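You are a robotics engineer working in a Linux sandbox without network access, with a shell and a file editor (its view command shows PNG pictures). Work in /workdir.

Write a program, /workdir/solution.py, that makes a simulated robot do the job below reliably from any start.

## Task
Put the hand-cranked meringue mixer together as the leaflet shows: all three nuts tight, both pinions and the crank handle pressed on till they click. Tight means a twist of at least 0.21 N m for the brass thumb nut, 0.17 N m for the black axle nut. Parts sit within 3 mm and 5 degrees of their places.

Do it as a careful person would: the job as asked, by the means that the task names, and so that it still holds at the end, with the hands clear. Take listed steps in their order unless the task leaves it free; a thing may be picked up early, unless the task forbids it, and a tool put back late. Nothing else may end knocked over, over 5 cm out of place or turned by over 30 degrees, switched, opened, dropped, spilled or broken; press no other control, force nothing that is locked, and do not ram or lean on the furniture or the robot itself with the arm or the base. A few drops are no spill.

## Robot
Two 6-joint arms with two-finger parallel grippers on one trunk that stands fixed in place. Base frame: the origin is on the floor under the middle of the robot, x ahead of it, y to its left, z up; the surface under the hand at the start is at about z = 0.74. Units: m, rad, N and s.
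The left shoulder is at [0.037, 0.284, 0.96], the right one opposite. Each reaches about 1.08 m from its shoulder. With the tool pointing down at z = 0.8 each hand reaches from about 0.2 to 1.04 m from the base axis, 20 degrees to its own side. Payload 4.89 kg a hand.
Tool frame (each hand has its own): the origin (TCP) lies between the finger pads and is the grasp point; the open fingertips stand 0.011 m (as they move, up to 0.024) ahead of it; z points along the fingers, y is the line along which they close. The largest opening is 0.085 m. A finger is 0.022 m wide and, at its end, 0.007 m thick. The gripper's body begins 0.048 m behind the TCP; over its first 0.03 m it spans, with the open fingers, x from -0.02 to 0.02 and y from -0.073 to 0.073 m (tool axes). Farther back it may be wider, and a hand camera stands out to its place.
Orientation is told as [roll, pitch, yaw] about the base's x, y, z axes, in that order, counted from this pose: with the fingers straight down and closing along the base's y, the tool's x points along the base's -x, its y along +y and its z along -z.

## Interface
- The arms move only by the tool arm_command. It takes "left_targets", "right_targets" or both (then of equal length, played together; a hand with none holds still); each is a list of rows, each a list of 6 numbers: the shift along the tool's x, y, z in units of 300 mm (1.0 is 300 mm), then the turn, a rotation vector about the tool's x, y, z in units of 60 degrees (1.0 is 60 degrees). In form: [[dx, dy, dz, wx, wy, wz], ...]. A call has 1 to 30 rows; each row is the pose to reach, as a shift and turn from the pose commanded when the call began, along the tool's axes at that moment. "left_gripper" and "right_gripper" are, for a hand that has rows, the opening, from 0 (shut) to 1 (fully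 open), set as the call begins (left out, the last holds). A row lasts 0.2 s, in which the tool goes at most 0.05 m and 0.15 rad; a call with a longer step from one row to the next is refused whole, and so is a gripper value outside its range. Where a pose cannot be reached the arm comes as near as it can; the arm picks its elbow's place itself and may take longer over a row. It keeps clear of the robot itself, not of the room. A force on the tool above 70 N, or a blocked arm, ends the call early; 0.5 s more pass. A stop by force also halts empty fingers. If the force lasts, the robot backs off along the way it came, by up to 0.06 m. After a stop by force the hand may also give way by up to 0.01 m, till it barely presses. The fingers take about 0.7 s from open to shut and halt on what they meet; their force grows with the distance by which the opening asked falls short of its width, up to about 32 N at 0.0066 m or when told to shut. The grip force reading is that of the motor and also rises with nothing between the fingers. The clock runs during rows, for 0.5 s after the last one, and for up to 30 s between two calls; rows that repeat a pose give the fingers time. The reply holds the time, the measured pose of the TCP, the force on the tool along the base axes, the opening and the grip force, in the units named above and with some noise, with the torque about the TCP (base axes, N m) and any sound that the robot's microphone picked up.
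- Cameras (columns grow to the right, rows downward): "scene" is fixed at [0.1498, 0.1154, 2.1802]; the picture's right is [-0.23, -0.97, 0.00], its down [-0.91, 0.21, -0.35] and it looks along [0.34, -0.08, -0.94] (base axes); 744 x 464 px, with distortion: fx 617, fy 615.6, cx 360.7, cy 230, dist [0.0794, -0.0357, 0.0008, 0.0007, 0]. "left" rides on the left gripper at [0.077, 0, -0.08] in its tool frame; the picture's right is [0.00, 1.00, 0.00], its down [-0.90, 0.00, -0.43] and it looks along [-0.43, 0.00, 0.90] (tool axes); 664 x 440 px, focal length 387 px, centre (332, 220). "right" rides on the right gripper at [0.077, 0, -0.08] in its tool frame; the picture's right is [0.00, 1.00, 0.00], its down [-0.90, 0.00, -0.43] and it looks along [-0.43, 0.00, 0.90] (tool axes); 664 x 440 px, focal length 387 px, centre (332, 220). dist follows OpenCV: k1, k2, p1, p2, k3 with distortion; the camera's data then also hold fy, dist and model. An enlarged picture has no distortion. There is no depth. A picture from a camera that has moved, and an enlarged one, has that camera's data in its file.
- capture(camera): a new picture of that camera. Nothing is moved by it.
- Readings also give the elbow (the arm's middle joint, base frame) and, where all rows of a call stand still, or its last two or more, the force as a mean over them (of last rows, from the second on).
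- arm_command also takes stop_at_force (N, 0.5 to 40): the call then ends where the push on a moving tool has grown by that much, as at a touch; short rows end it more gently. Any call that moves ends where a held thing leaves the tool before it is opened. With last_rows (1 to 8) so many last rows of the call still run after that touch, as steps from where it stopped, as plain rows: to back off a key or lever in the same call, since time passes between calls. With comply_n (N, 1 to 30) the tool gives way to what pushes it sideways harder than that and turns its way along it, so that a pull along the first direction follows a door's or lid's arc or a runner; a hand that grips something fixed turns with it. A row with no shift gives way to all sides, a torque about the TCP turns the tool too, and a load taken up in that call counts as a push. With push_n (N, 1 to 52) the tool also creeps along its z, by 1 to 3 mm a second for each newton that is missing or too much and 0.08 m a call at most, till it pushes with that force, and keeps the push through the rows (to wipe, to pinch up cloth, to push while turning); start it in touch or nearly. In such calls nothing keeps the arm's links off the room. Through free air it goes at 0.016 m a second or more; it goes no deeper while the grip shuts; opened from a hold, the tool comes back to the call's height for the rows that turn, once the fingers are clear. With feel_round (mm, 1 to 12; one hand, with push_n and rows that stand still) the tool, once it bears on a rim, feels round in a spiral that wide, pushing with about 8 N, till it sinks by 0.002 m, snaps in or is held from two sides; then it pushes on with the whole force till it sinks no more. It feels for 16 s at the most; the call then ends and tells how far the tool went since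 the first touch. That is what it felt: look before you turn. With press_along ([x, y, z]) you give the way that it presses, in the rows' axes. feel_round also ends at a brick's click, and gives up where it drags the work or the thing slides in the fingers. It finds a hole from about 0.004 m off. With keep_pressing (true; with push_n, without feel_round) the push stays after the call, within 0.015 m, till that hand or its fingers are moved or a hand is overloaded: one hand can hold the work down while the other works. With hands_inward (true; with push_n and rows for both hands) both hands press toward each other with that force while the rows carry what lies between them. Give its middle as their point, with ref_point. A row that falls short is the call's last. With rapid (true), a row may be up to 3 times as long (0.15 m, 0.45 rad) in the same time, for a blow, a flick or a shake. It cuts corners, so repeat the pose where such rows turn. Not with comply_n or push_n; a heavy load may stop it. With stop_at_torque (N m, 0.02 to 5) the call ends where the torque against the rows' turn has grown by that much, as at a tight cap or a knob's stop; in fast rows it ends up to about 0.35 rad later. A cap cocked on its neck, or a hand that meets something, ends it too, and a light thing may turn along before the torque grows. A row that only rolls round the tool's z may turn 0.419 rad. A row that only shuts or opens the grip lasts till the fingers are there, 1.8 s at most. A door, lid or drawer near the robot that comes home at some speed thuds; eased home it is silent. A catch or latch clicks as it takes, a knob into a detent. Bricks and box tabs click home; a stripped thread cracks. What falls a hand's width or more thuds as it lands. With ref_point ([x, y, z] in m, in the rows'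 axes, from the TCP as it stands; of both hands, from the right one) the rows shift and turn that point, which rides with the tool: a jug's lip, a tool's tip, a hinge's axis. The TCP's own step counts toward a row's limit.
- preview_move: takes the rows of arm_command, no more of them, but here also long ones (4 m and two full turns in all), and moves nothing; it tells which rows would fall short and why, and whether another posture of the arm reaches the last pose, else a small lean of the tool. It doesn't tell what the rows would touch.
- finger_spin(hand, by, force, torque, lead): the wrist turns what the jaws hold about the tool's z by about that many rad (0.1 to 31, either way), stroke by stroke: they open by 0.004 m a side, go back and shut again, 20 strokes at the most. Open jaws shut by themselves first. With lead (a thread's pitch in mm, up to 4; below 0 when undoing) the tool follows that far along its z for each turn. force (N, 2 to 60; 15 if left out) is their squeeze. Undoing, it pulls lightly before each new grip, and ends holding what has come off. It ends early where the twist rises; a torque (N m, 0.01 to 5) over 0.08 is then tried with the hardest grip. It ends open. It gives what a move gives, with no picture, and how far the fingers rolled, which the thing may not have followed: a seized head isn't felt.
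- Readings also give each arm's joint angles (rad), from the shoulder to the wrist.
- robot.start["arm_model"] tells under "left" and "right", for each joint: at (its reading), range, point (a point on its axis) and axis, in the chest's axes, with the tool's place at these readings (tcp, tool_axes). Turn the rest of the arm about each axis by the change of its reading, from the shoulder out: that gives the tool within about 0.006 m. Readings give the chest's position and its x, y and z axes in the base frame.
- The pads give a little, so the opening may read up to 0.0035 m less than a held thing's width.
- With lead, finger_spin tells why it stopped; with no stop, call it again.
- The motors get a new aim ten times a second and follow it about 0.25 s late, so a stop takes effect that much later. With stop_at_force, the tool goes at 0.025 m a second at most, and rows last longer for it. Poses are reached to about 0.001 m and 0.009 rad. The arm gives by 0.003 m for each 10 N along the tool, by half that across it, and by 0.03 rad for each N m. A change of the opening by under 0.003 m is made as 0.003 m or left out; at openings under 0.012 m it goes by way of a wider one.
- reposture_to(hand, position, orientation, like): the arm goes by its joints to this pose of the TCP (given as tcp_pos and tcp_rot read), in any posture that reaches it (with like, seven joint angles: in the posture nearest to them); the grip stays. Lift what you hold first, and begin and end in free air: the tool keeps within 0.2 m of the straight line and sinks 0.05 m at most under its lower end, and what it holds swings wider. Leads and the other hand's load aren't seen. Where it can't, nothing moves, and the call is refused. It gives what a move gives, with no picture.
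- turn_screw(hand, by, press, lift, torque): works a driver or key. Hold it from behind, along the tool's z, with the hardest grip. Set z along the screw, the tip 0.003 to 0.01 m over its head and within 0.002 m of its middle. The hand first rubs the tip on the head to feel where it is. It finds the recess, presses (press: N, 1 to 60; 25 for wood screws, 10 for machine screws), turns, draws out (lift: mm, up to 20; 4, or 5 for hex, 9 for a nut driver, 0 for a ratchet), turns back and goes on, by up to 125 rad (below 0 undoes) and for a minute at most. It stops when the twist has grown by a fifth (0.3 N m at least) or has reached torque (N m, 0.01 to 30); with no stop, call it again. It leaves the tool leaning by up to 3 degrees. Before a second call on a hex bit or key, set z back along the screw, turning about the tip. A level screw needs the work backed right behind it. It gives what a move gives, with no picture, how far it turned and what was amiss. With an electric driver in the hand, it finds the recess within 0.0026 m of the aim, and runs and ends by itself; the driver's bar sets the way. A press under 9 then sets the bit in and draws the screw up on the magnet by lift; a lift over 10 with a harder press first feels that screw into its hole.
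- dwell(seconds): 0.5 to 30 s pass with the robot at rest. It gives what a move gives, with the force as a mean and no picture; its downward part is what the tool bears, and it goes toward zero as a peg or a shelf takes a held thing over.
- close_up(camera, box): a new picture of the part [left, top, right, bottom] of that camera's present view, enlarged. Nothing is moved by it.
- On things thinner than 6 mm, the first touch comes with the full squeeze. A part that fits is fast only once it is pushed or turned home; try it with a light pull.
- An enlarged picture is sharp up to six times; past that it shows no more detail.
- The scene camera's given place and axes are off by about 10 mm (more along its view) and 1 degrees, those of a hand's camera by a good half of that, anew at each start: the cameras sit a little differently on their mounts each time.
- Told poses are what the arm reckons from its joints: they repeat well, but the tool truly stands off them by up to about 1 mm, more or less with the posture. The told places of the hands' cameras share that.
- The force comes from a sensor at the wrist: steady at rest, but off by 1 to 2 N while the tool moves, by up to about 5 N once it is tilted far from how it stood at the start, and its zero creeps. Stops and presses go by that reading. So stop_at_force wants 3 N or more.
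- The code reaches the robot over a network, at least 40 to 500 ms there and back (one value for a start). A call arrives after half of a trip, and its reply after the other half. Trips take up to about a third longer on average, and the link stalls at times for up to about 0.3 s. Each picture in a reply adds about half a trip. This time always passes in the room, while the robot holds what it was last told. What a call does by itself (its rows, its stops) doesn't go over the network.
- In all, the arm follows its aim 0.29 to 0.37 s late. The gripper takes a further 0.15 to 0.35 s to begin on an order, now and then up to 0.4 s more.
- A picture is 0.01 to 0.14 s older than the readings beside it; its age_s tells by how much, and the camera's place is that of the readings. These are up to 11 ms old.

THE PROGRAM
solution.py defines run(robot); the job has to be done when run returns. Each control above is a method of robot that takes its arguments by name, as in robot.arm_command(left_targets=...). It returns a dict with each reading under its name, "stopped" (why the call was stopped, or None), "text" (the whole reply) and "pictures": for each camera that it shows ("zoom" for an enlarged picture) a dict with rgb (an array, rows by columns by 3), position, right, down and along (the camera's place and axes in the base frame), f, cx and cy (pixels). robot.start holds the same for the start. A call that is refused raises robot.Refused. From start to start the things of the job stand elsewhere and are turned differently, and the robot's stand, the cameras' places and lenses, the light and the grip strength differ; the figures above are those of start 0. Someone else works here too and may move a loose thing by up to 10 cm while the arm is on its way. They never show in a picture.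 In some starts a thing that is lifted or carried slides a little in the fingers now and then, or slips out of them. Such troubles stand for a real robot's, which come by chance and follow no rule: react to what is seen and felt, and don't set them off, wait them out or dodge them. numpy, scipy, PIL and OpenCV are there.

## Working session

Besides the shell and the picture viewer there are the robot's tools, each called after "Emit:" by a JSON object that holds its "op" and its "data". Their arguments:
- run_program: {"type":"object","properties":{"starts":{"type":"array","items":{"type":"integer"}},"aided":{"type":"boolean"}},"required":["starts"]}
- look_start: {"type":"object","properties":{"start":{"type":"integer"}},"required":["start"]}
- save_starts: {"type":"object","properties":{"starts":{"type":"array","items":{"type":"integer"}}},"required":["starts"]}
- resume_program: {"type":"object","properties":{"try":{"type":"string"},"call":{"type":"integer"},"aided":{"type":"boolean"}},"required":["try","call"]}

Start 0 reads:
clock: 0.0
left_tcp_pos: [0.5208, 0.2079, 0.999]
left_tcp_rot: [0.0, -0.002, 0.0]
left_contact_force: [0.0, 0.0, 0.0]
left_ft_torque: [0.0, 0.0, 0.0]
left_opening: 0.0852
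left_gripper_force: 0.0
left_joint angles: [0.164, 0.056, 0.0, 1.888, 1.948, 1.571, 0.164]
left_elbow: [0.082, 0.4091, 1.384]
right_tcp_pos: [0.5688, -0.3393, 1.0247]
right_tcp_rot: [0.0, 0.0, 0.0]
right_contact_force: [0.0, 0.0, 0.0]
right_ft_torque: [0.0, 0.0, 0.0]
right_opening: 0.0852
right_gripper_force: 0.1
right_joint angles: [-0.106, 0.056, 0.0, 1.82, 1.876, 1.571, -0.106]
right_elbow: [0.084, -0.4149, 1.384]
chest position: [0.0001, 0.0001, 0.9599]
chest axes: [[1.0, 0.0004, 0.0], [-0.0004, 1.0, 0.0], [0.0, 0.0, 1.0]]
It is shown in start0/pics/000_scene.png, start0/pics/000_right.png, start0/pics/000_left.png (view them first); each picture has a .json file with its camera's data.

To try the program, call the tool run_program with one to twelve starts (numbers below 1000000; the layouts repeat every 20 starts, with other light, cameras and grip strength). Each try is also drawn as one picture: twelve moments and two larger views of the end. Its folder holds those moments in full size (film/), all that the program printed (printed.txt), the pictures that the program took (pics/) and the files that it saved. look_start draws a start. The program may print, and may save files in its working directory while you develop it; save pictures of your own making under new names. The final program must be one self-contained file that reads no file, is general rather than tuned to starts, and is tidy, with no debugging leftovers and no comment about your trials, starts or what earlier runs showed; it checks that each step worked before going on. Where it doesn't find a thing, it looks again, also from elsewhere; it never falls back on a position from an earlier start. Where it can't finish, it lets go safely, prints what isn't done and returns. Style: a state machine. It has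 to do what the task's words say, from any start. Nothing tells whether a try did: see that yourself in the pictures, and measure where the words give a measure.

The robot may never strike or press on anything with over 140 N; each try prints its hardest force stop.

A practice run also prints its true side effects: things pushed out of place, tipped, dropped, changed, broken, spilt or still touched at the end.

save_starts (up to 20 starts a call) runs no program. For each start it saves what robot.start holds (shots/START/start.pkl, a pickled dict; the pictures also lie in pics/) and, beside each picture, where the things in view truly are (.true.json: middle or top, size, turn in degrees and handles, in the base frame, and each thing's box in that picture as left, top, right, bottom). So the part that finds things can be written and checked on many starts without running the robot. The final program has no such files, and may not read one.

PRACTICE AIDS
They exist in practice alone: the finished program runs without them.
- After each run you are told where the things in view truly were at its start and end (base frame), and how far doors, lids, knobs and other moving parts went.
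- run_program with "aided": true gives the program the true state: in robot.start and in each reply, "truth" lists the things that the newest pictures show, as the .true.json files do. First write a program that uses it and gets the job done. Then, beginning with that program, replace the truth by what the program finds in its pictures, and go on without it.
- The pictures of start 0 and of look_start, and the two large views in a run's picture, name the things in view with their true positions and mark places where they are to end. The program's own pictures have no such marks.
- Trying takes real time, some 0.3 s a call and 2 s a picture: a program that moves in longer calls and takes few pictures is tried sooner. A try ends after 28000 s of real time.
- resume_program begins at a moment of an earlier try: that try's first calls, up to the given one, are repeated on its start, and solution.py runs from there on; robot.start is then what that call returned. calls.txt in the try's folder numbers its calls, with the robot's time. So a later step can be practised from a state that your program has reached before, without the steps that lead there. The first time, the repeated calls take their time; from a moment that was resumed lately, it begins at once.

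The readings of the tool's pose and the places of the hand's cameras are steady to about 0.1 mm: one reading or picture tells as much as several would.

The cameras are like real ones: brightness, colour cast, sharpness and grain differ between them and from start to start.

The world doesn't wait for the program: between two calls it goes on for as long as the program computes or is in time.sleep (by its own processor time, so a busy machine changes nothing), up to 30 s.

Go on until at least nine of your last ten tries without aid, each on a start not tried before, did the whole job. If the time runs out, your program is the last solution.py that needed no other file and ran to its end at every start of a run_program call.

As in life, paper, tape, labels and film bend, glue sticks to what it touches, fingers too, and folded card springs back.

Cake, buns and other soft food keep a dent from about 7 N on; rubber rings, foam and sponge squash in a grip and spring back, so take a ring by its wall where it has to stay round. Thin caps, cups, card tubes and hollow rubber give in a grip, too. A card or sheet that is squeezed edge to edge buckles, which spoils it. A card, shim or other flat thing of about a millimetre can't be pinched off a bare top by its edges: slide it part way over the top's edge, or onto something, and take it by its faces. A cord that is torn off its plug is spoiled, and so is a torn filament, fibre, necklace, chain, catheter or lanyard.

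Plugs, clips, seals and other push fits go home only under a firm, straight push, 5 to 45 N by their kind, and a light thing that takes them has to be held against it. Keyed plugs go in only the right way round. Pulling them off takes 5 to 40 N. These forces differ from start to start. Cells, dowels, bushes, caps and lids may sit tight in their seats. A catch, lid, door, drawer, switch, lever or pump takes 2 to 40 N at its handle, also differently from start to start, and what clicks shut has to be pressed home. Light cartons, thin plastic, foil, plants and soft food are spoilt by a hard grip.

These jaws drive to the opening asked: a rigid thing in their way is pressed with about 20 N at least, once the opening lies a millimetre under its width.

```bash
cd /workdir; ls -laR . | head -100; nproc; free -g; python3 -c "import cv2, scipy, numpy; print(cv2.__version__, scipy.__version__, numpy.__version__)"; pip list 2>/dev/null
```

```text
.:
total 16
drwxr-xr-x  4 agent agent 4096 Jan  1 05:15 .
drwxr-xr-x 22 root  root  4096 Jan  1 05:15 ..
drwxr-xr-x  2 agent agent 4096 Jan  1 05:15 pics
drwxr-xr-x  3 agent agent 4096 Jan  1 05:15 start0

./pics:
total 8
drwxr-xr-x 2 agent agent 4096 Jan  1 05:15 .
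drwxr-xr-x 4 agent agent 4096 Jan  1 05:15 ..

./start0:
total 12
drwxr-xr-x 3 agent agent 4096 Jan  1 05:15 .
drwxr-xr-x 4 agent agent 4096 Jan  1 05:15 ..
drwxr-xr-x 2 agent agent 4096 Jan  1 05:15 pics

./start0/pics:
total 1152
drwxr-xr-x 2 agent agent   4096 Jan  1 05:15 .
drwxr-xr-x 3 agent agent   4096 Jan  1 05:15 ..
-rw-r--r-- 1 agent agent    193 Jan  1  1970 000_left.json
-rw-r--r-- 1 agent agent 346775 Jan  1  1970 000_left.png
-rw-r--r-- 1 agent agent    196 Jan  1  1970 000_right.json
-rw-r--r-- 1 agent agent 348301 Jan  1  1970 000_right.png
-rw-r--r-- 1 agent agent    276 Jan  1  1970 000_scene.json
-rw-r--r-- 1 agent agent 455090 Jan  1  1970 000_scene.png
2
               total        used        free      shared  buff/cache   available
Mem:               3           0           3           0           0           3
Swap:              0           0           0
4.12.0 1.16.1 2.3.5
```

View /workdir/start0/pics/000_scene.png

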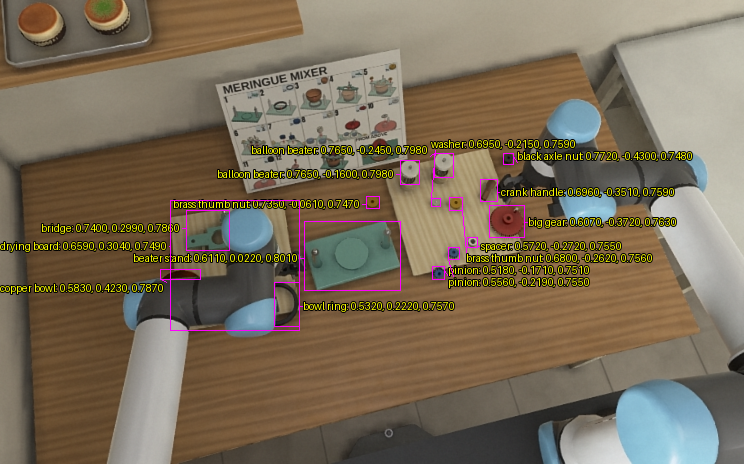

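View /workdir/start0/pics/000_right.png

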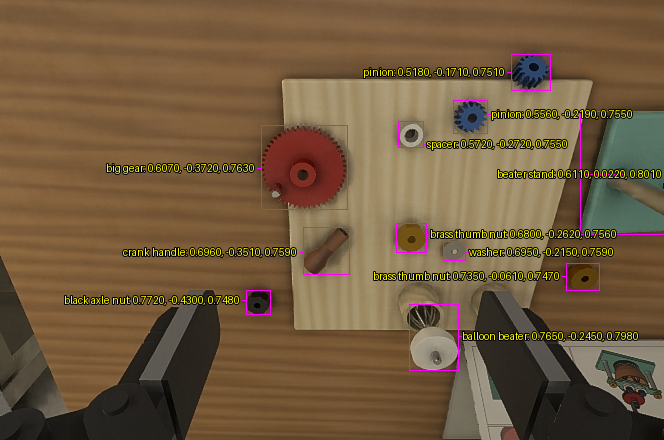

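View /workdir/start0/pics/000_left.png

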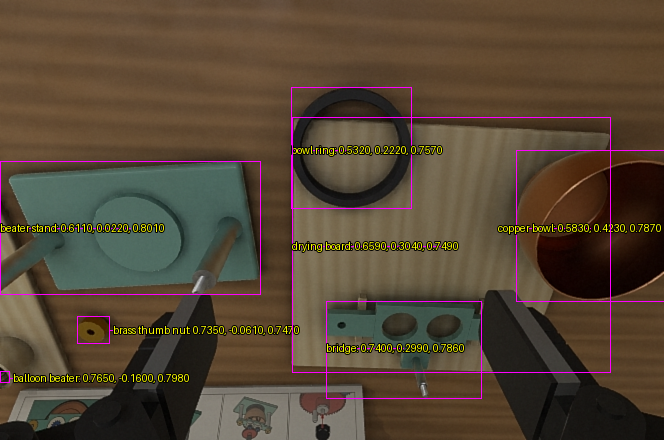

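Emit:
{"op": "save_starts", "data": {"starts": [0,1,2,3,4,5,6,7,8,9,10,11,12,13,14,15,16,17,18,19]}}

```text
shots/0: start.pkl, pics/000_scene.true.json, pics/000_right.true.json, pics/000_left.true.json
shots/1: start.pkl, pics/000_scene.true.json, pics/000_right.true.json, pics/000_left.true.json
shots/2: start.pkl, pics/000_scene.true.json, pics/000_right.true.json, pics/000_left.true.json
shots/3: start.pkl, pics/000_scene.true.json, pics/000_right.true.json, pics/000_left.true.json
shots/4: start.pkl, pics/000_scene.true.json, pics/000_right.true.json, pics/000_left.true.json
shots/5: start.pkl, pics/000_scene.true.json, pics/000_right.true.json, pics/000_left.true.json
shots/6: start.pkl, pics/000_scene.true.json, pics/000_right.true.json, pics/000_left.true.json
shots/7: start.pkl, pics/000_scene.true.json, pics/000_right.true.json, pics/000_left.true.json
shots/8: start.pkl, pics/000_scene.true.json, pics/000_right.true.json, pics/000_left.true.json
shots/9: start.pkl, pics/000_scene.true.json, pics/000_right.true.json, pics/000_left.true.json
shots/10: start.pkl, pics/000_scene.true.json, pics/000_right.true.json, pics/000_left.true.json
shots/11: start.pkl, pics/000_scene.true.json, pics/000_right.true.json, pics/000_left.true.json
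shots/12: start.pkl, pics/000_scene.true.json, pics/000_right.true.json, pics/000_left.true.json
shots/13: start.pkl, pics/000_scene.true.json, pics/000_right.true.json, pics/000_left.true.json
shots/14: start.pkl, pics/000_scene.true.json, pics/000_right.true.json, pics/000_left.true.json
shots/15: start.pkl, pics/000_scene.true.json, pics/000_right.true.json, pics/000_left.true.json
shots/16: start.pkl, pics/000_scene.true.json, pics/000_right.true.json, pics/000_left.true.json
shots/17: start.pkl, pics/000_scene.true.json, pics/000_right.true.json, pics/000_left.true.json
shots/18: start.pkl, pics/000_scene.true.json, pics/000_right.true.json, pics/000_left.true.json
shots/19: start.pkl, pics/000_scene.true.json, pics/000_right.true.json, pics/000_left.true.json
```

```bash
cd /workdir; cat start0/pics/*.json; ls -R shots | head -40; python3 --version; python3 -c "
import importlib
for m in ['torch','sklearn','skimage','matplotlib','numba','mujoco','PIL']:
    try:
        importlib.import_module(m); print(m,'ok')
    except Exception as e: print(m,'no')
"; which gcc g++ cc
```

```text
{"position": [0.4437, 0.2086, 1.0792], "right": [-0.0002, 1.0, 0.0002], "down": [0.9024, 0.0001, 0.431], "along": [0.431, 0.0002, -0.9024], "f": 386.8, "cx": 332.0, "cy": 220.0, "age_s": 0.032}{"position": [0.4918, -0.3399, 1.104], "right": [-0.0003, 1.0, 0.0012], "down": [0.9033, -0.0003, 0.4291], "along": [0.4291, 0.0012, -0.9033], "f": 386.8, "cx": 332.0, "cy": 220.0, "age_s": 0.023}{"position": [0.1498, 0.1154, 2.1802], "right": [-0.2274, -0.9738, 0.0], "down": [-0.9123, 0.213, -0.3498], "along": [0.3406, -0.0795, -0.9368], "f": 617.0, "cx": 360.7, "cy": 230.0, "fy": 615.6, "dist": [0.0794, -0.0357, 0.0008, 0.0007, 0], "model": "radial", "age_s": 0.042}shots:
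0
1
10
11
12
13
14
15
16
17
18
19
2
3
4
5
6
7
8
9

shots/0:
pics
start.pkl

shots/0/pics:
000_left.json
000_left.png
000_left.true.json
000_right.json
000_right.png
000_right.true.json
000_scene.json
000_scene.png
000_scene.true.json

shots/1:
pics
start.pkl
Python 3.13.15
torch no
sklearn no
skimage no
matplotlib no
numba no
mujoco ok
PIL okwhich: no gcc in (/usr/local/sbin:/usr/local/bin:/usr/sbin:/usr/bin:/sbin:/bin)
which: no g++ in (/usr/local/sbin:/usr/local/bin:/usr/sbin:/usr/bin:/sbin:/bin)
which: no cc in (/usr/local/sbin:/usr/local/bin:/usr/sbin:/usr/bin:/sbin:/bin)
```

```bash
cd /workdir; cat shots/0/pics/000_scene.true.json; echo; python3 -c "
import pickle
s=pickle.load(open('shots/0/start.pkl','rb'))
for k,v in s.items():
    if k=='pictures':
        for c,p in v.items(): print(c,{a:(b if a!='rgb' else b.shape) for a,b in p.items()})
    else: print(k,repr(v))
"
```

```text
{"time_s": 0.0, "things": [{"name": "beater stand", "centre": [0.611, 0.022, 0.801], "size": [0.21, 0.125, 0.122], "yaw": -87.0, "tilt": 0, "foot_top_z": [0.74, 0.862], "box": [304, 221, 400, 290]}, {"name": "bowl ring", "centre": [0.532, 0.222, 0.757], "size": [0.102, 0.102, 0.016], "yaw": 41.0, "tilt": 0, "foot_top_z": [0.749, 0.765], "box": [274, 282, 299, 326]}, {"name": "copper bowl", "centre": [0.583, 0.423, 0.787], "size": [0.122, 0.122, 0.076], "yaw": -81.0, "tilt": 0, "foot_top_z": [0.749, 0.825], "box": [160, 269, 200, 279]}, {"name": "bridge", "centre": [0.74, 0.299, 0.786], "size": [0.204, 0.088, 0.056], "yaw": -93.0, "tilt": 0, "foot_top_z": [0.758, 0.814], "box": [186, 210, 229, 250]}, {"name": "balloon beater", "centre": [0.765, -0.16, 0.798], "size": [0.044, 0.044, 0.098], "yaw": 90.0, "tilt": 0, "foot_top_z": [0.749, 0.847], "box": [400, 160, 419, 184]}, {"name": "balloon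 beater", "centre": [0.765, -0.245, 0.798], "size": [0.044, 0.044, 0.098], "yaw": 90.0, "tilt": 0, "foot_top_z": [0.749, 0.847], "box": [434, 153, 453, 177]}, {"name": "spacer", "centre": [0.572, -0.272, 0.755], "size": [0.021, 0.02, 0.013], "yaw": 166.0, "tilt": 0, "foot_top_z": [0.749, 0.762], "box": [467, 237, 477, 247]}, {"name": "big gear", "centre": [0.607, -0.372, 0.763], "size": [0.079, 0.079, 0.028], "yaw": -147.0, "tilt": 0, "foot_top_z": [0.749, 0.777], "box": [489, 205, 524, 237]}, {"name": "washer", "centre": [0.695, -0.215, 0.759], "size": [0.022, 0.021, 0.003], "yaw": 90.0, "tilt": 0, "foot_top_z": [0.758, 0.761], "box": [431, 198, 440, 206]}, {"name": "brass thumb nut", "centre": [0.68, -0.262, 0.756], "size": [0.029, 0.029, 0.014], "yaw": -36.0, "tilt": 0, "foot_top_z": [0.749, 0.763], "box": [449, 197, 462, 210]}, {"name": "pinion", "centre": [0.518, -0.171, 0.751], "size": [0.023, 0.023, 0.013], "yaw": 160.0, "tilt": 40, "foot_top_z": [0.737, 0.765], "box": [432, 266, 444, 279]}, {"name": "brass thumb nut", "centre": [0.735, -0.061, 0.747], "size": [0.029, 0.029, 0.014], "yaw": -23.0, "tilt": 0, "foot_top_z": [0.74, 0.754], "box": [366, 196, 379, 208]}, {"name": "pinion", "centre": [0.556, -0.219, 0.755], "size": [0.023, 0.023, 0.013], "yaw": 102.0, "tilt": 0, "foot_top_z": [0.749, 0.762], "box": [448, 247, 459, 259]}, {"name": "black axle nut", "centre": [0.772, -0.43, 0.748], "size": [0.025, 0.025, 0.016], "yaw": 165.0, "tilt": 180, "foot_top_z": [0.74, 0.756], "box": [503, 153, 513, 164]}, {"name": "crank handle", "centre": [0.696, -0.351, 0.759], "size": [0.023, 0.023, 0.056], "yaw": -146.0, "tilt": 84, "foot_top_z": [0.741, 0.777], "box": [480, 179, 497, 201]}, {"name": "drying board", "centre": [0.659, 0.304, 0.749], "size": [0.28, 0.29, 0.018],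 "yaw": -93.0, "tilt": 0, "foot_top_z": [0.74, 0.758], "box": [170, 200, 299, 330]}]}
stopped None
text 'clock: 0.0\nleft_tcp_pos: [0.5208, 0.2079, 0.999]\nleft_tcp_rot: [0.0, -0.002, 0.0]\nleft_contact_force: [0.0, 0.0, 0.0]\nleft_ft_torque: [0.0, 0.0, 0.0]\nleft_opening: 0.0852\nleft_gripper_force: 0.0\nleft_joint angles: [0.164, 0.056, 0.0, 1.888, 1.948, 1.571, 0.164]\nleft_elbow: [0.082, 0.4091, 1.384]\nright_tcp_pos: [0.5688, -0.3393, 1.0247]\nright_tcp_rot: [0.0, 0.0, 0.0]\nright_contact_force: [0.0, 0.0, 0.0]\nright_ft_torque: [0.0, 0.0, 0.0]\nright_opening: 0.0852\nright_gripper_force: 0.1\nright_joint angles: [-0.106, 0.056, 0.0, 1.82, 1.876, 1.571, -0.106]\nright_elbow: [0.084, -0.4149, 1.384]\nchest position: [0.0001, 0.0001, 0.9599]\nchest axes: [[1.0, 0.0004, 0.0], [-0.0004, 1.0, 0.0], [0.0, 0.0, 1.0]]'
clock 0.0
left_tcp_pos [0.5208, 0.2079, 0.999]
left_tcp_rot [0.0, -0.002, 0.0]
left_contact_force [0.0, 0.0, 0.0]
left_ft_torque [0.0, 0.0, 0.0]
left_opening 0.0852
left_gripper_force 0.0
left_joint angles [0.164, 0.056, 0.0, 1.888, 1.948, 1.571, 0.164]
left_elbow [0.082, 0.4091, 1.384]
right_tcp_pos [0.5688, -0.3393, 1.0247]
right_tcp_rot [0.0, 0.0, 0.0]
right_contact_force [0.0, 0.0, 0.0]
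right_ft_torque [0.0, 0.0, 0.0]
right_opening 0.0852
right_gripper_force 0.1
right_joint angles [-0.106, 0.056, 0.0, 1.82, 1.876, 1.571, -0.106]
right_elbow [0.084, -0.4149, 1.384]
chest position [0.0001, 0.0001, 0.9599]
chest axes [[1.0, 0.0004, 0.0], [-0.0004, 1.0, 0.0], [0.0, 0.0, 1.0]]
scene {'position': array([0.1498, 0.1154, 2.1802]), 'right': array([-0.2274, -0.9738,  0.    ]), 'down': array([-0.9123,  0.213 , -0.3498]), 'along': array([ 0.3406, -0.0795, -0.9368]), 'f': 617.0, 'cx': 360.7, 'cy': 230.0, 'fy': 615.6, 'dist': array([ 0.0794, -0.0357,  0.0008,  0.0007,  0.    ]), 'model': 'radial', 'age_s': 0.042, 'rgb': (464, 744, 3)}
right {'position': array([ 0.4918, -0.3399,  1.104 ]), 'right': array([-3.0e-04,  1.0e+00,  1.2e-03]), 'down': array([ 9.033e-01, -3.000e-04,  4.291e-01]), 'along': array([ 0.4291,  0.0012, -0.9033]), 'f': 386.8, 'cx': 332.0, 'cy': 220.0, 'age_s': 0.023, 'rgb': (440, 664, 3)}
left {'position': array([0.4437, 0.2086, 1.0792]), 'right': array([-2.e-04,  1.e+00,  2.e-04]), 'down': array([9.024e-01, 1.000e-04, 4.310e-01]), 'along': array([ 4.310e-01,  2.000e-04, -9.024e-01]), 'f': 386.8, 'cx': 332.0, 'cy': 220.0, 'age_s': 0.032, 'rgb': (440, 664, 3)}
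arm_model {'left': {'at': [0.16389, 0.05672, 0.0, 1.88914, 1.94814, 1.57045, 0.16371], 'range': [[-2.96706, 2.96706], [-1.65806, 1.95477], [0.0, 0.0], [0.03491, 2.86234], [-1.15192, 4.76475], [-2.96706, 2.96706], [-3.05433, 3.05433]], 'point': [[0.06, 0.42, 0.0], [0.0375, 0.2838, 0.0], [0.0375, 0.2838, 0.0], [0.0826, 0.4092, 0.4243], [0.4425, 0.3496, 0.2807], [0.4217, 0.2243, 0.2807], [0.5206, 0.2079, 0.1809]], 'axis': [[0.0, 0.0, -1.0], [0.1632, 0.9866, 0.0], [0.0, 0.0, 0.0], [0.1632, 0.9866, 0.0], [-0.1632, -0.9866, 0.0], [0.9866, -0.1632, 0.0022], [-0.0021, 0.0007, 1.0]], 'slides': [False, False, False, False, False, False, False], 'tcp': [0.5209, 0.2078, 0.0389], 'tool_axes': [[-1.0, 0.0002, -0.0021], [0.0002, 1.0, -0.0007], [0.0021, -0.0007, -1.0]]}, 'right': {'at': [-0.10629, 0.05533, 0.0, 1.8209, 1.87588, 1.5708, -0.10629], 'range': [[-2.96706, 2.96706], [-1.65806, 1.95477], [0.0, 0.0], [0.03491, 2.86234], [-1.15192, 4.76475], [-2.96706, 2.96706], [-3.05433, 3.05433]], 'point': [[0.06, -0.42, 0.0], [0.0746, -0.2828, 0.0], [0.0746, -0.2828, 0.0], [0.0841, -0.4155, 0.4244], [0.4558, -0.4552, 0.3065], [0.4693, -0.3289, 0.3065], [0.5687, -0.3395, 0.2065]], 'axis': [[0.0, 0.0, 1.0], [0.1061, 0.9944, 0.0], [0.0, 0.0, 0.0], [0.1061, 0.9944, 0.0], [-0.1061, -0.9944, 0.0], [-0.9944, 0.1061, 0.0003], [-0.0003, 0.0, -1.0]], 'slides': [False, False, False, False, False, False, False], 'tcp': [0.5687, -0.3395, 0.0645], 'tool_axes': [[-1.0, -0.0001, 0.0003], [-0.0001, 1.0, 0.0], [-0.0003, 0.0, -1.0]]}}
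```

```bash
cd /workdir; mkdir -p v; python3 -c "
from PIL import Image
import numpy as np
for g in range(5):
    W=Image.new('RGB',(744*2,464*2))
    for i in range(4):
        W.paste(Image.open(f'shots/{g*4+i}/pics/000_scene.png'),((i%2)*744,(i//2)*464))
    W.save(f'v/scenes{g}.png')
"
```

```text
(no output)
```

View /workdir/v/scenes0.png

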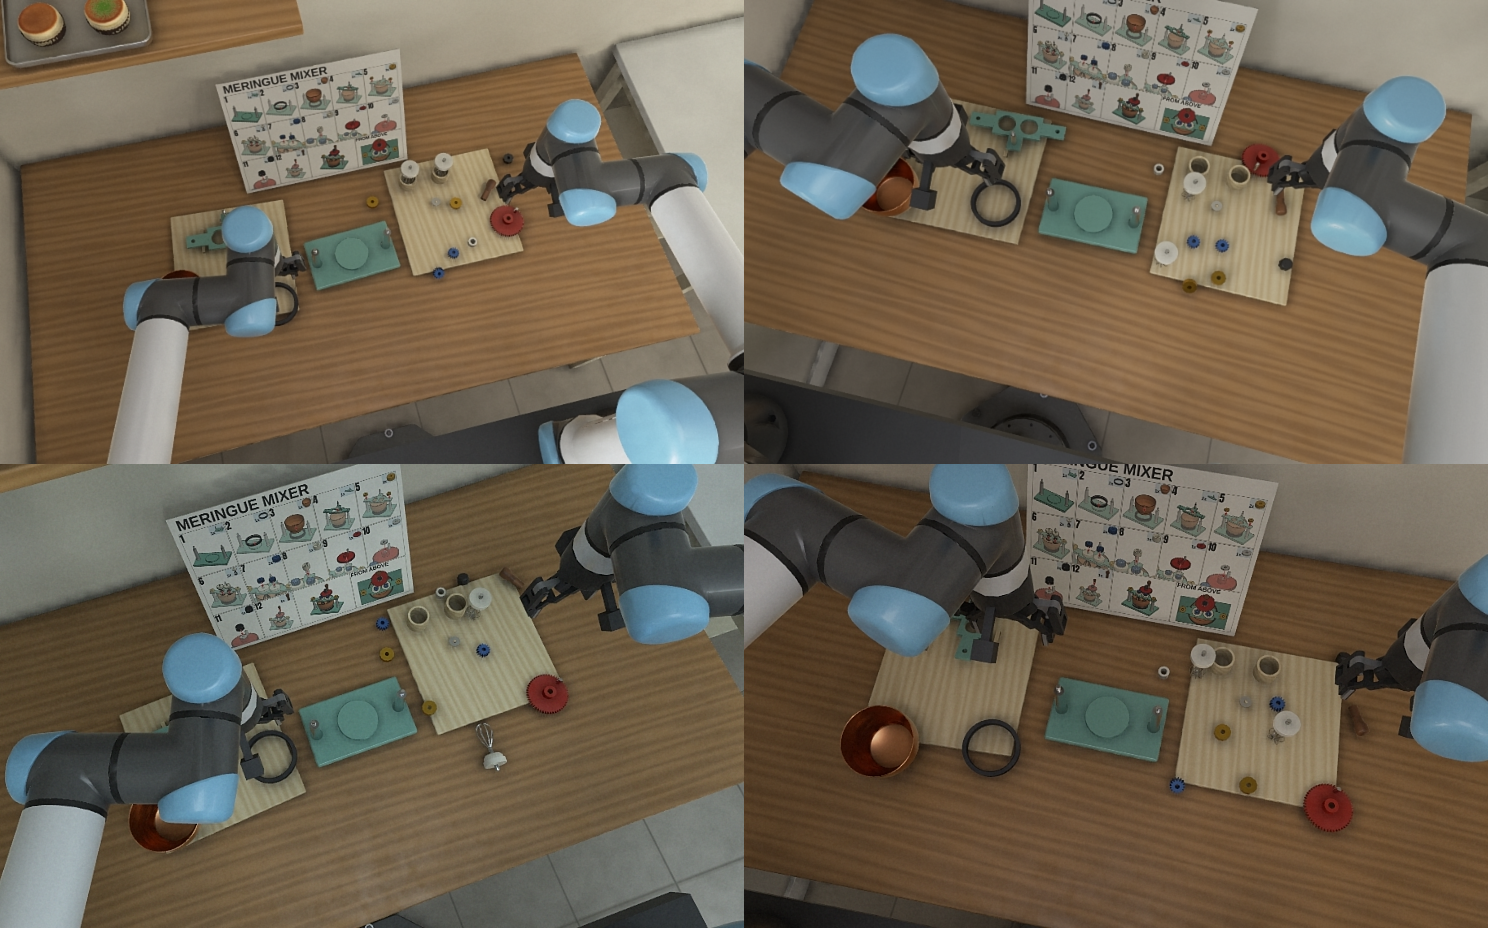

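View /workdir/v/scenes1.png

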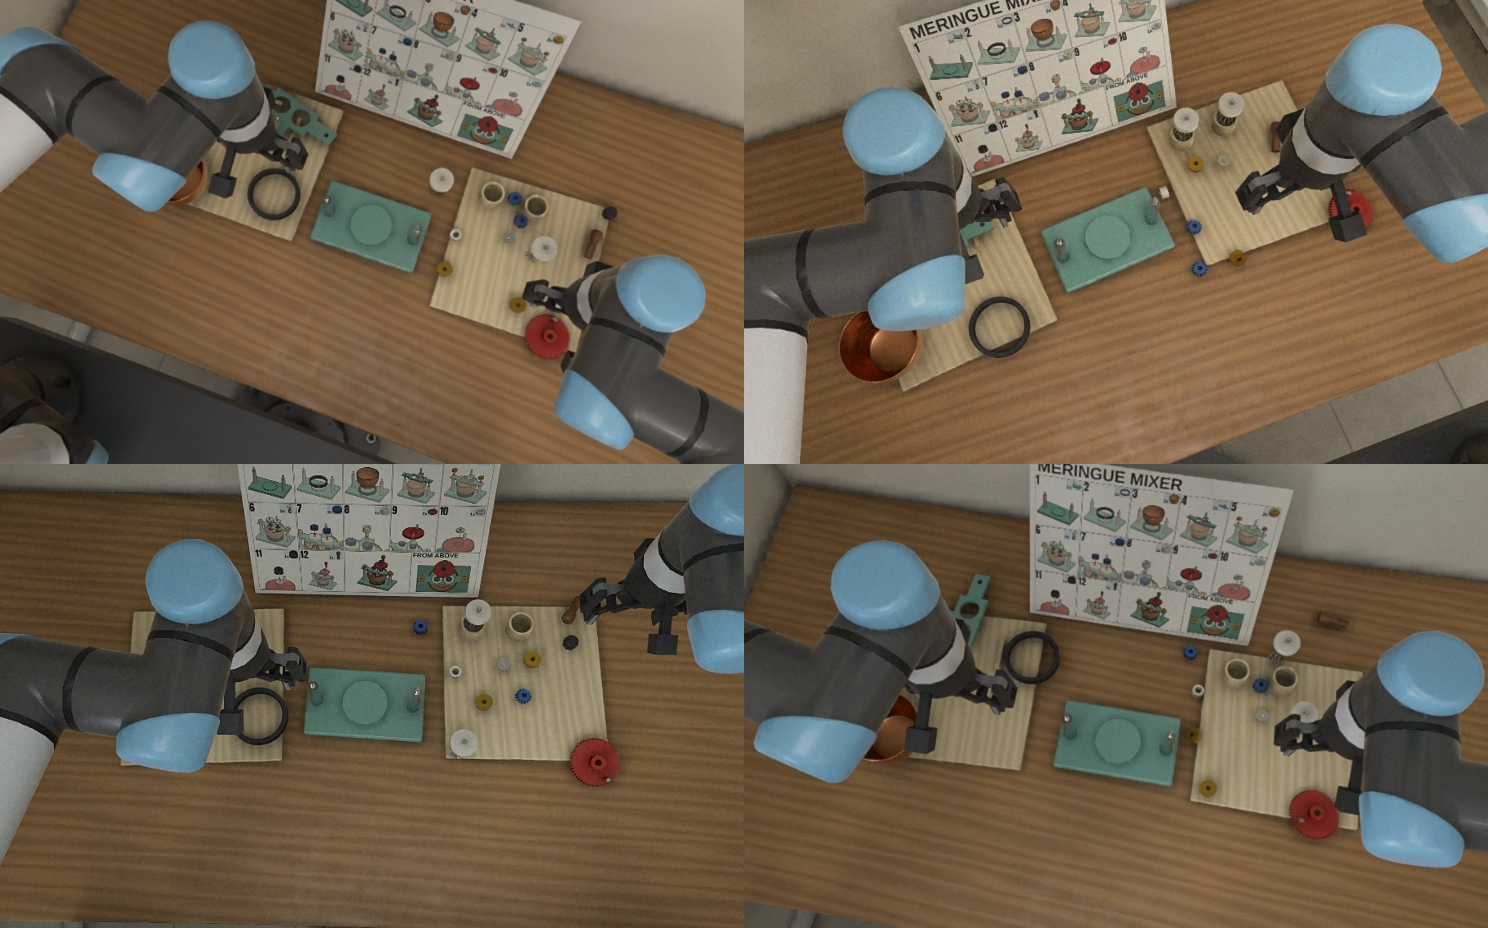

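```bash
cd /workdir; python3 -c "
import json
for s in range(20):
    T={}
    L=[]
    for c in ['scene','left','right']:
        for t in json.load(open(f'shots/{s}/pics/000_{c}.true.json'))['things']:
            k=(t['name'],tuple(t['centre']))
            if k not in T: T[k]=t
    print('---',s, len(T))
    for k in sorted(T):
        t=T[k]
        print(' ',t['name'][:12],t['centre'],'y',int(t['yaw']),'t',t['tilt'],t['foot_top_z'], t['size'] if s<3 else '')
" > v/truth.txt; head -80 v/truth.txt
```

```text
--- 0 16
  balloon beat [0.765, -0.245, 0.798] y 90 t 0 [0.749, 0.847] [0.044, 0.044, 0.098]
  balloon beat [0.765, -0.16, 0.798] y 90 t 0 [0.749, 0.847] [0.044, 0.044, 0.098]
  beater stand [0.611, 0.022, 0.801] y -87 t 0 [0.74, 0.862] [0.21, 0.125, 0.122]
  big gear [0.607, -0.372, 0.763] y -147 t 0 [0.749, 0.777] [0.079, 0.079, 0.028]
  black axle n [0.772, -0.43, 0.748] y 165 t 180 [0.74, 0.756] [0.025, 0.025, 0.016]
  bowl ring [0.532, 0.222, 0.757] y 41 t 0 [0.749, 0.765] [0.102, 0.102, 0.016]
  brass thumb  [0.68, -0.262, 0.756] y -36 t 0 [0.749, 0.763] [0.029, 0.029, 0.014]
  brass thumb  [0.735, -0.061, 0.747] y -23 t 0 [0.74, 0.754] [0.029, 0.029, 0.014]
  bridge [0.74, 0.299, 0.786] y -93 t 0 [0.758, 0.814] [0.204, 0.088, 0.056]
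  copper bowl [0.583, 0.423, 0.787] y -81 t 0 [0.749, 0.825] [0.122, 0.122, 0.076]
  crank handle [0.696, -0.351, 0.759] y -146 t 84 [0.741, 0.777] [0.023, 0.023, 0.056]
  drying board [0.659, 0.304, 0.749] y -93 t 0 [0.74, 0.758] [0.28, 0.29, 0.018]
  pinion [0.518, -0.171, 0.751] y 160 t 40 [0.737, 0.765] [0.023, 0.023, 0.013]
  pinion [0.556, -0.219, 0.755] y 102 t 0 [0.749, 0.762] [0.023, 0.023, 0.013]
  spacer [0.572, -0.272, 0.755] y 166 t 0 [0.749, 0.762] [0.021, 0.02, 0.013]
  washer [0.695, -0.215, 0.759] y 90 t 0 [0.758, 0.761] [0.022, 0.021, 0.003]
--- 1 16
  balloon beat [0.553, -0.228, 0.798] y -88 t 0 [0.749, 0.847] [0.044, 0.044, 0.098]
  balloon beat [0.705, -0.253, 0.798] y -119 t 0 [0.749, 0.847] [0.044, 0.044, 0.098]
  beater stand [0.616, -0.068, 0.801] y -88 t 0 [0.74, 0.862] [0.21, 0.125, 0.122]
  big gear [0.825, -0.389, 0.761] y 70 t 12 [0.737, 0.785] [0.079, 0.079, 0.028]
  black axle n [0.607, -0.474, 0.757] y 109 t 0 [0.749, 0.765] [0.025, 0.025, 0.016]
  bowl ring [0.592, 0.135, 0.757] y 91 t 0 [0.749, 0.765] [0.102, 0.102, 0.016]
  brass thumb  [0.518, -0.293, 0.752] y -147 t 47 [0.733, 0.77] [0.029, 0.029, 0.014]
  brass thumb  [0.545, -0.346, 0.756] y -174 t 0 [0.749, 0.763] [0.029, 0.029, 0.014]
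  bridge [0.758, 0.135, 0.785] y 96 t 7 [0.746, 0.824] [0.204, 0.088, 0.056]
  copper bowl [0.56, 0.342, 0.787] y 72 t 0 [0.749, 0.825] [0.122, 0.122, 0.076]
  crank handle [0.735, -0.443, 0.759] y -36 t 85 [0.744, 0.774] [0.023, 0.023, 0.056]
  drying board [0.67, -0.35, 0.761] y -90 t 0 [0.74, 0.783] [0.28, 0.29, 0.043]
  pinion [0.608, -0.283, 0.755] y -139 t 0 [0.749, 0.762] [0.023, 0.023, 0.013]
  pinion [0.614, -0.342, 0.755] y -4 t 0 [0.749, 0.762] [0.023, 0.023, 0.013]
  spacer [0.751, -0.18, 0.746] y 63 t 0 [0.74, 0.753] [0.021, 0.02, 0.013]
  washer [0.695, -0.315, 0.759] y 90 t 0 [0.758, 0.761] [0.022, 0.021, 0.003]
--- 2 16
  balloon beat [0.518, -0.344, 0.759] y 89 t 84 [0.724, 0.795] [0.044, 0.044, 0.098]
  balloon beat [0.79, -0.424, 0.798] y -142 t 0 [0.749, 0.847] [0.044, 0.044, 0.098]
  beater stand [0.655, -0.12, 0.801] y -90 t 0 [0.74, 0.862] [0.21, 0.125, 0.122]
  big gear [0.579, -0.499, 0.763] y -153 t 0 [0.749, 0.777] [0.079, 0.079, 0.028]
  black axle n [0.874, -0.438, 0.753] y 144 t 30 [0.738, 0.768] [0.025, 0.025, 0.016]
  bowl ring [0.643, 0.065, 0.757] y -82 t 0 [0.749, 0.765] [0.102, 0.102, 0.016]
  brass thumb  [0.63, -0.263, 0.756] y 87 t 0 [0.749, 0.763] [0.029, 0.029, 0.014]
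  brass thumb  [0.768, -0.224, 0.747] y -104 t 0 [0.74, 0.754] [0.029, 0.029, 0.014]
  bridge [0.772, 0.176, 0.786] y -86 t 0 [0.758, 0.814] [0.204, 0.088, 0.056]
  copper bowl [0.591, 0.264, 0.787] y -63 t 0 [0.749, 0.825] [0.122, 0.122, 0.076]
  crank handle [0.838, -0.534, 0.759] y -154 t 82 [0.743, 0.774] [0.023, 0.023, 0.056]
  drying board [0.691, 0.17, 0.749] y -86 t 0 [0.74, 0.758] [0.28, 0.29, 0.018]
  pinion [0.708, -0.414, 0.755] y 148 t 0 [0.749, 0.762] [0.023, 0.023, 0.013]
  pinion [0.837, -0.24, 0.746] y 177 t 0 [0.74, 0.753] [0.023, 0.023, 0.013]
  spacer [0.858, -0.38, 0.755] y -17 t 0 [0.749, 0.762] [0.021, 0.02, 0.013]
  washer [0.745, -0.365, 0.759] y 90 t 0 [0.758, 0.761] [0.022, 0.021, 0.003]
--- 3 16
  balloon beat [0.589, -0.325, 0.798] y -123 t 0 [0.749, 0.847] 
  balloon beat [0.687, -0.169, 0.798] y -93 t 0 [0.749, 0.847] 
  beater stand [0.565, -0.021, 0.801] y -91 t 0 [0.74, 0.862] 
  big gear [0.481, -0.426, 0.763] y -106 t 0 [0.749, 0.777] 
  black axle n [0.773, -0.436, 0.753] y 45 t 33 [0.737, 0.77] 
  bowl ring [0.468, 0.171, 0.756] y 3 t 9 [0.738, 0.774] 
  brass thumb  [0.49, -0.287, 0.756] y 14 t 0 [0.749, 0.763] 
  brass thumb  [0.578, -0.231, 0.756] y 42 t 0 [0.749, 0.763] 
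  bridge [0.721, 0.28, 0.785] y 0 t 10 [0.74, 0.831] 
  copper bowl [0.432, 0.346, 0.784] y -73 t 10 [0.734, 0.834] 
  crank handle [0.654, -0.47, 0.75] y -83 t 84 [0.732, 0.768] 
  drying board [0.62, -0.3, 0.761] y -90 t 0 [0.74, 0.783] 
  pinion [0.467, -0.166, 0.751] y -119 t 36 [0.737, 0.766] 
  pinion [0.654, -0.323, 0.755] y -56 t 0 [0.749, 0.762] 
  spacer [0.679, -0.108, 0.746] y -21 t 0 [0.74, 0.753] 
  washer [0.645, -0.265, 0.759] y 90 t 0 [0.758, 0.761] 
--- 4 16
  balloon beat [0.609, -0.323, 0.798] y -19 t 0 [0.749, 0.847] 
  balloon beat [0.67, -0.112, 0.789] y 44 t 0 [0.74, 0.838] 
  beater stand [0.557, -0.015, 0.801] y -89 t 0 [0.74, 0.862] 
  big gear [0.472, -0.393, 0.763] y -87 t 0 [0.749, 0.777] 
  black axle n [0.738, -0.436, 0.757] y -66 t 0 [0.749, 0.765] 
  bowl ring [0.55, 0.185, 0.757] y 90 t 0 [0.749, 0.765] 
  brass thumb  [0.508, -0.324, 0.756] y -174 t 0 [0.749, 0.763] 
  brass thumb  [0.524, -0.176, 0.756] y -27 t 0 [0.749, 0.763] 
  bridge [0.707, 0.218, 0.787] y 76 t 10 [0.747, 0.827] 
  copper bowl [0.513, 0.364, 0.787] y -126 t 0 [0.749, 0.825] 
  crank handle [0.667, -0.422, 0.759] y 178 t 85 [0.746, 0.773] 
```

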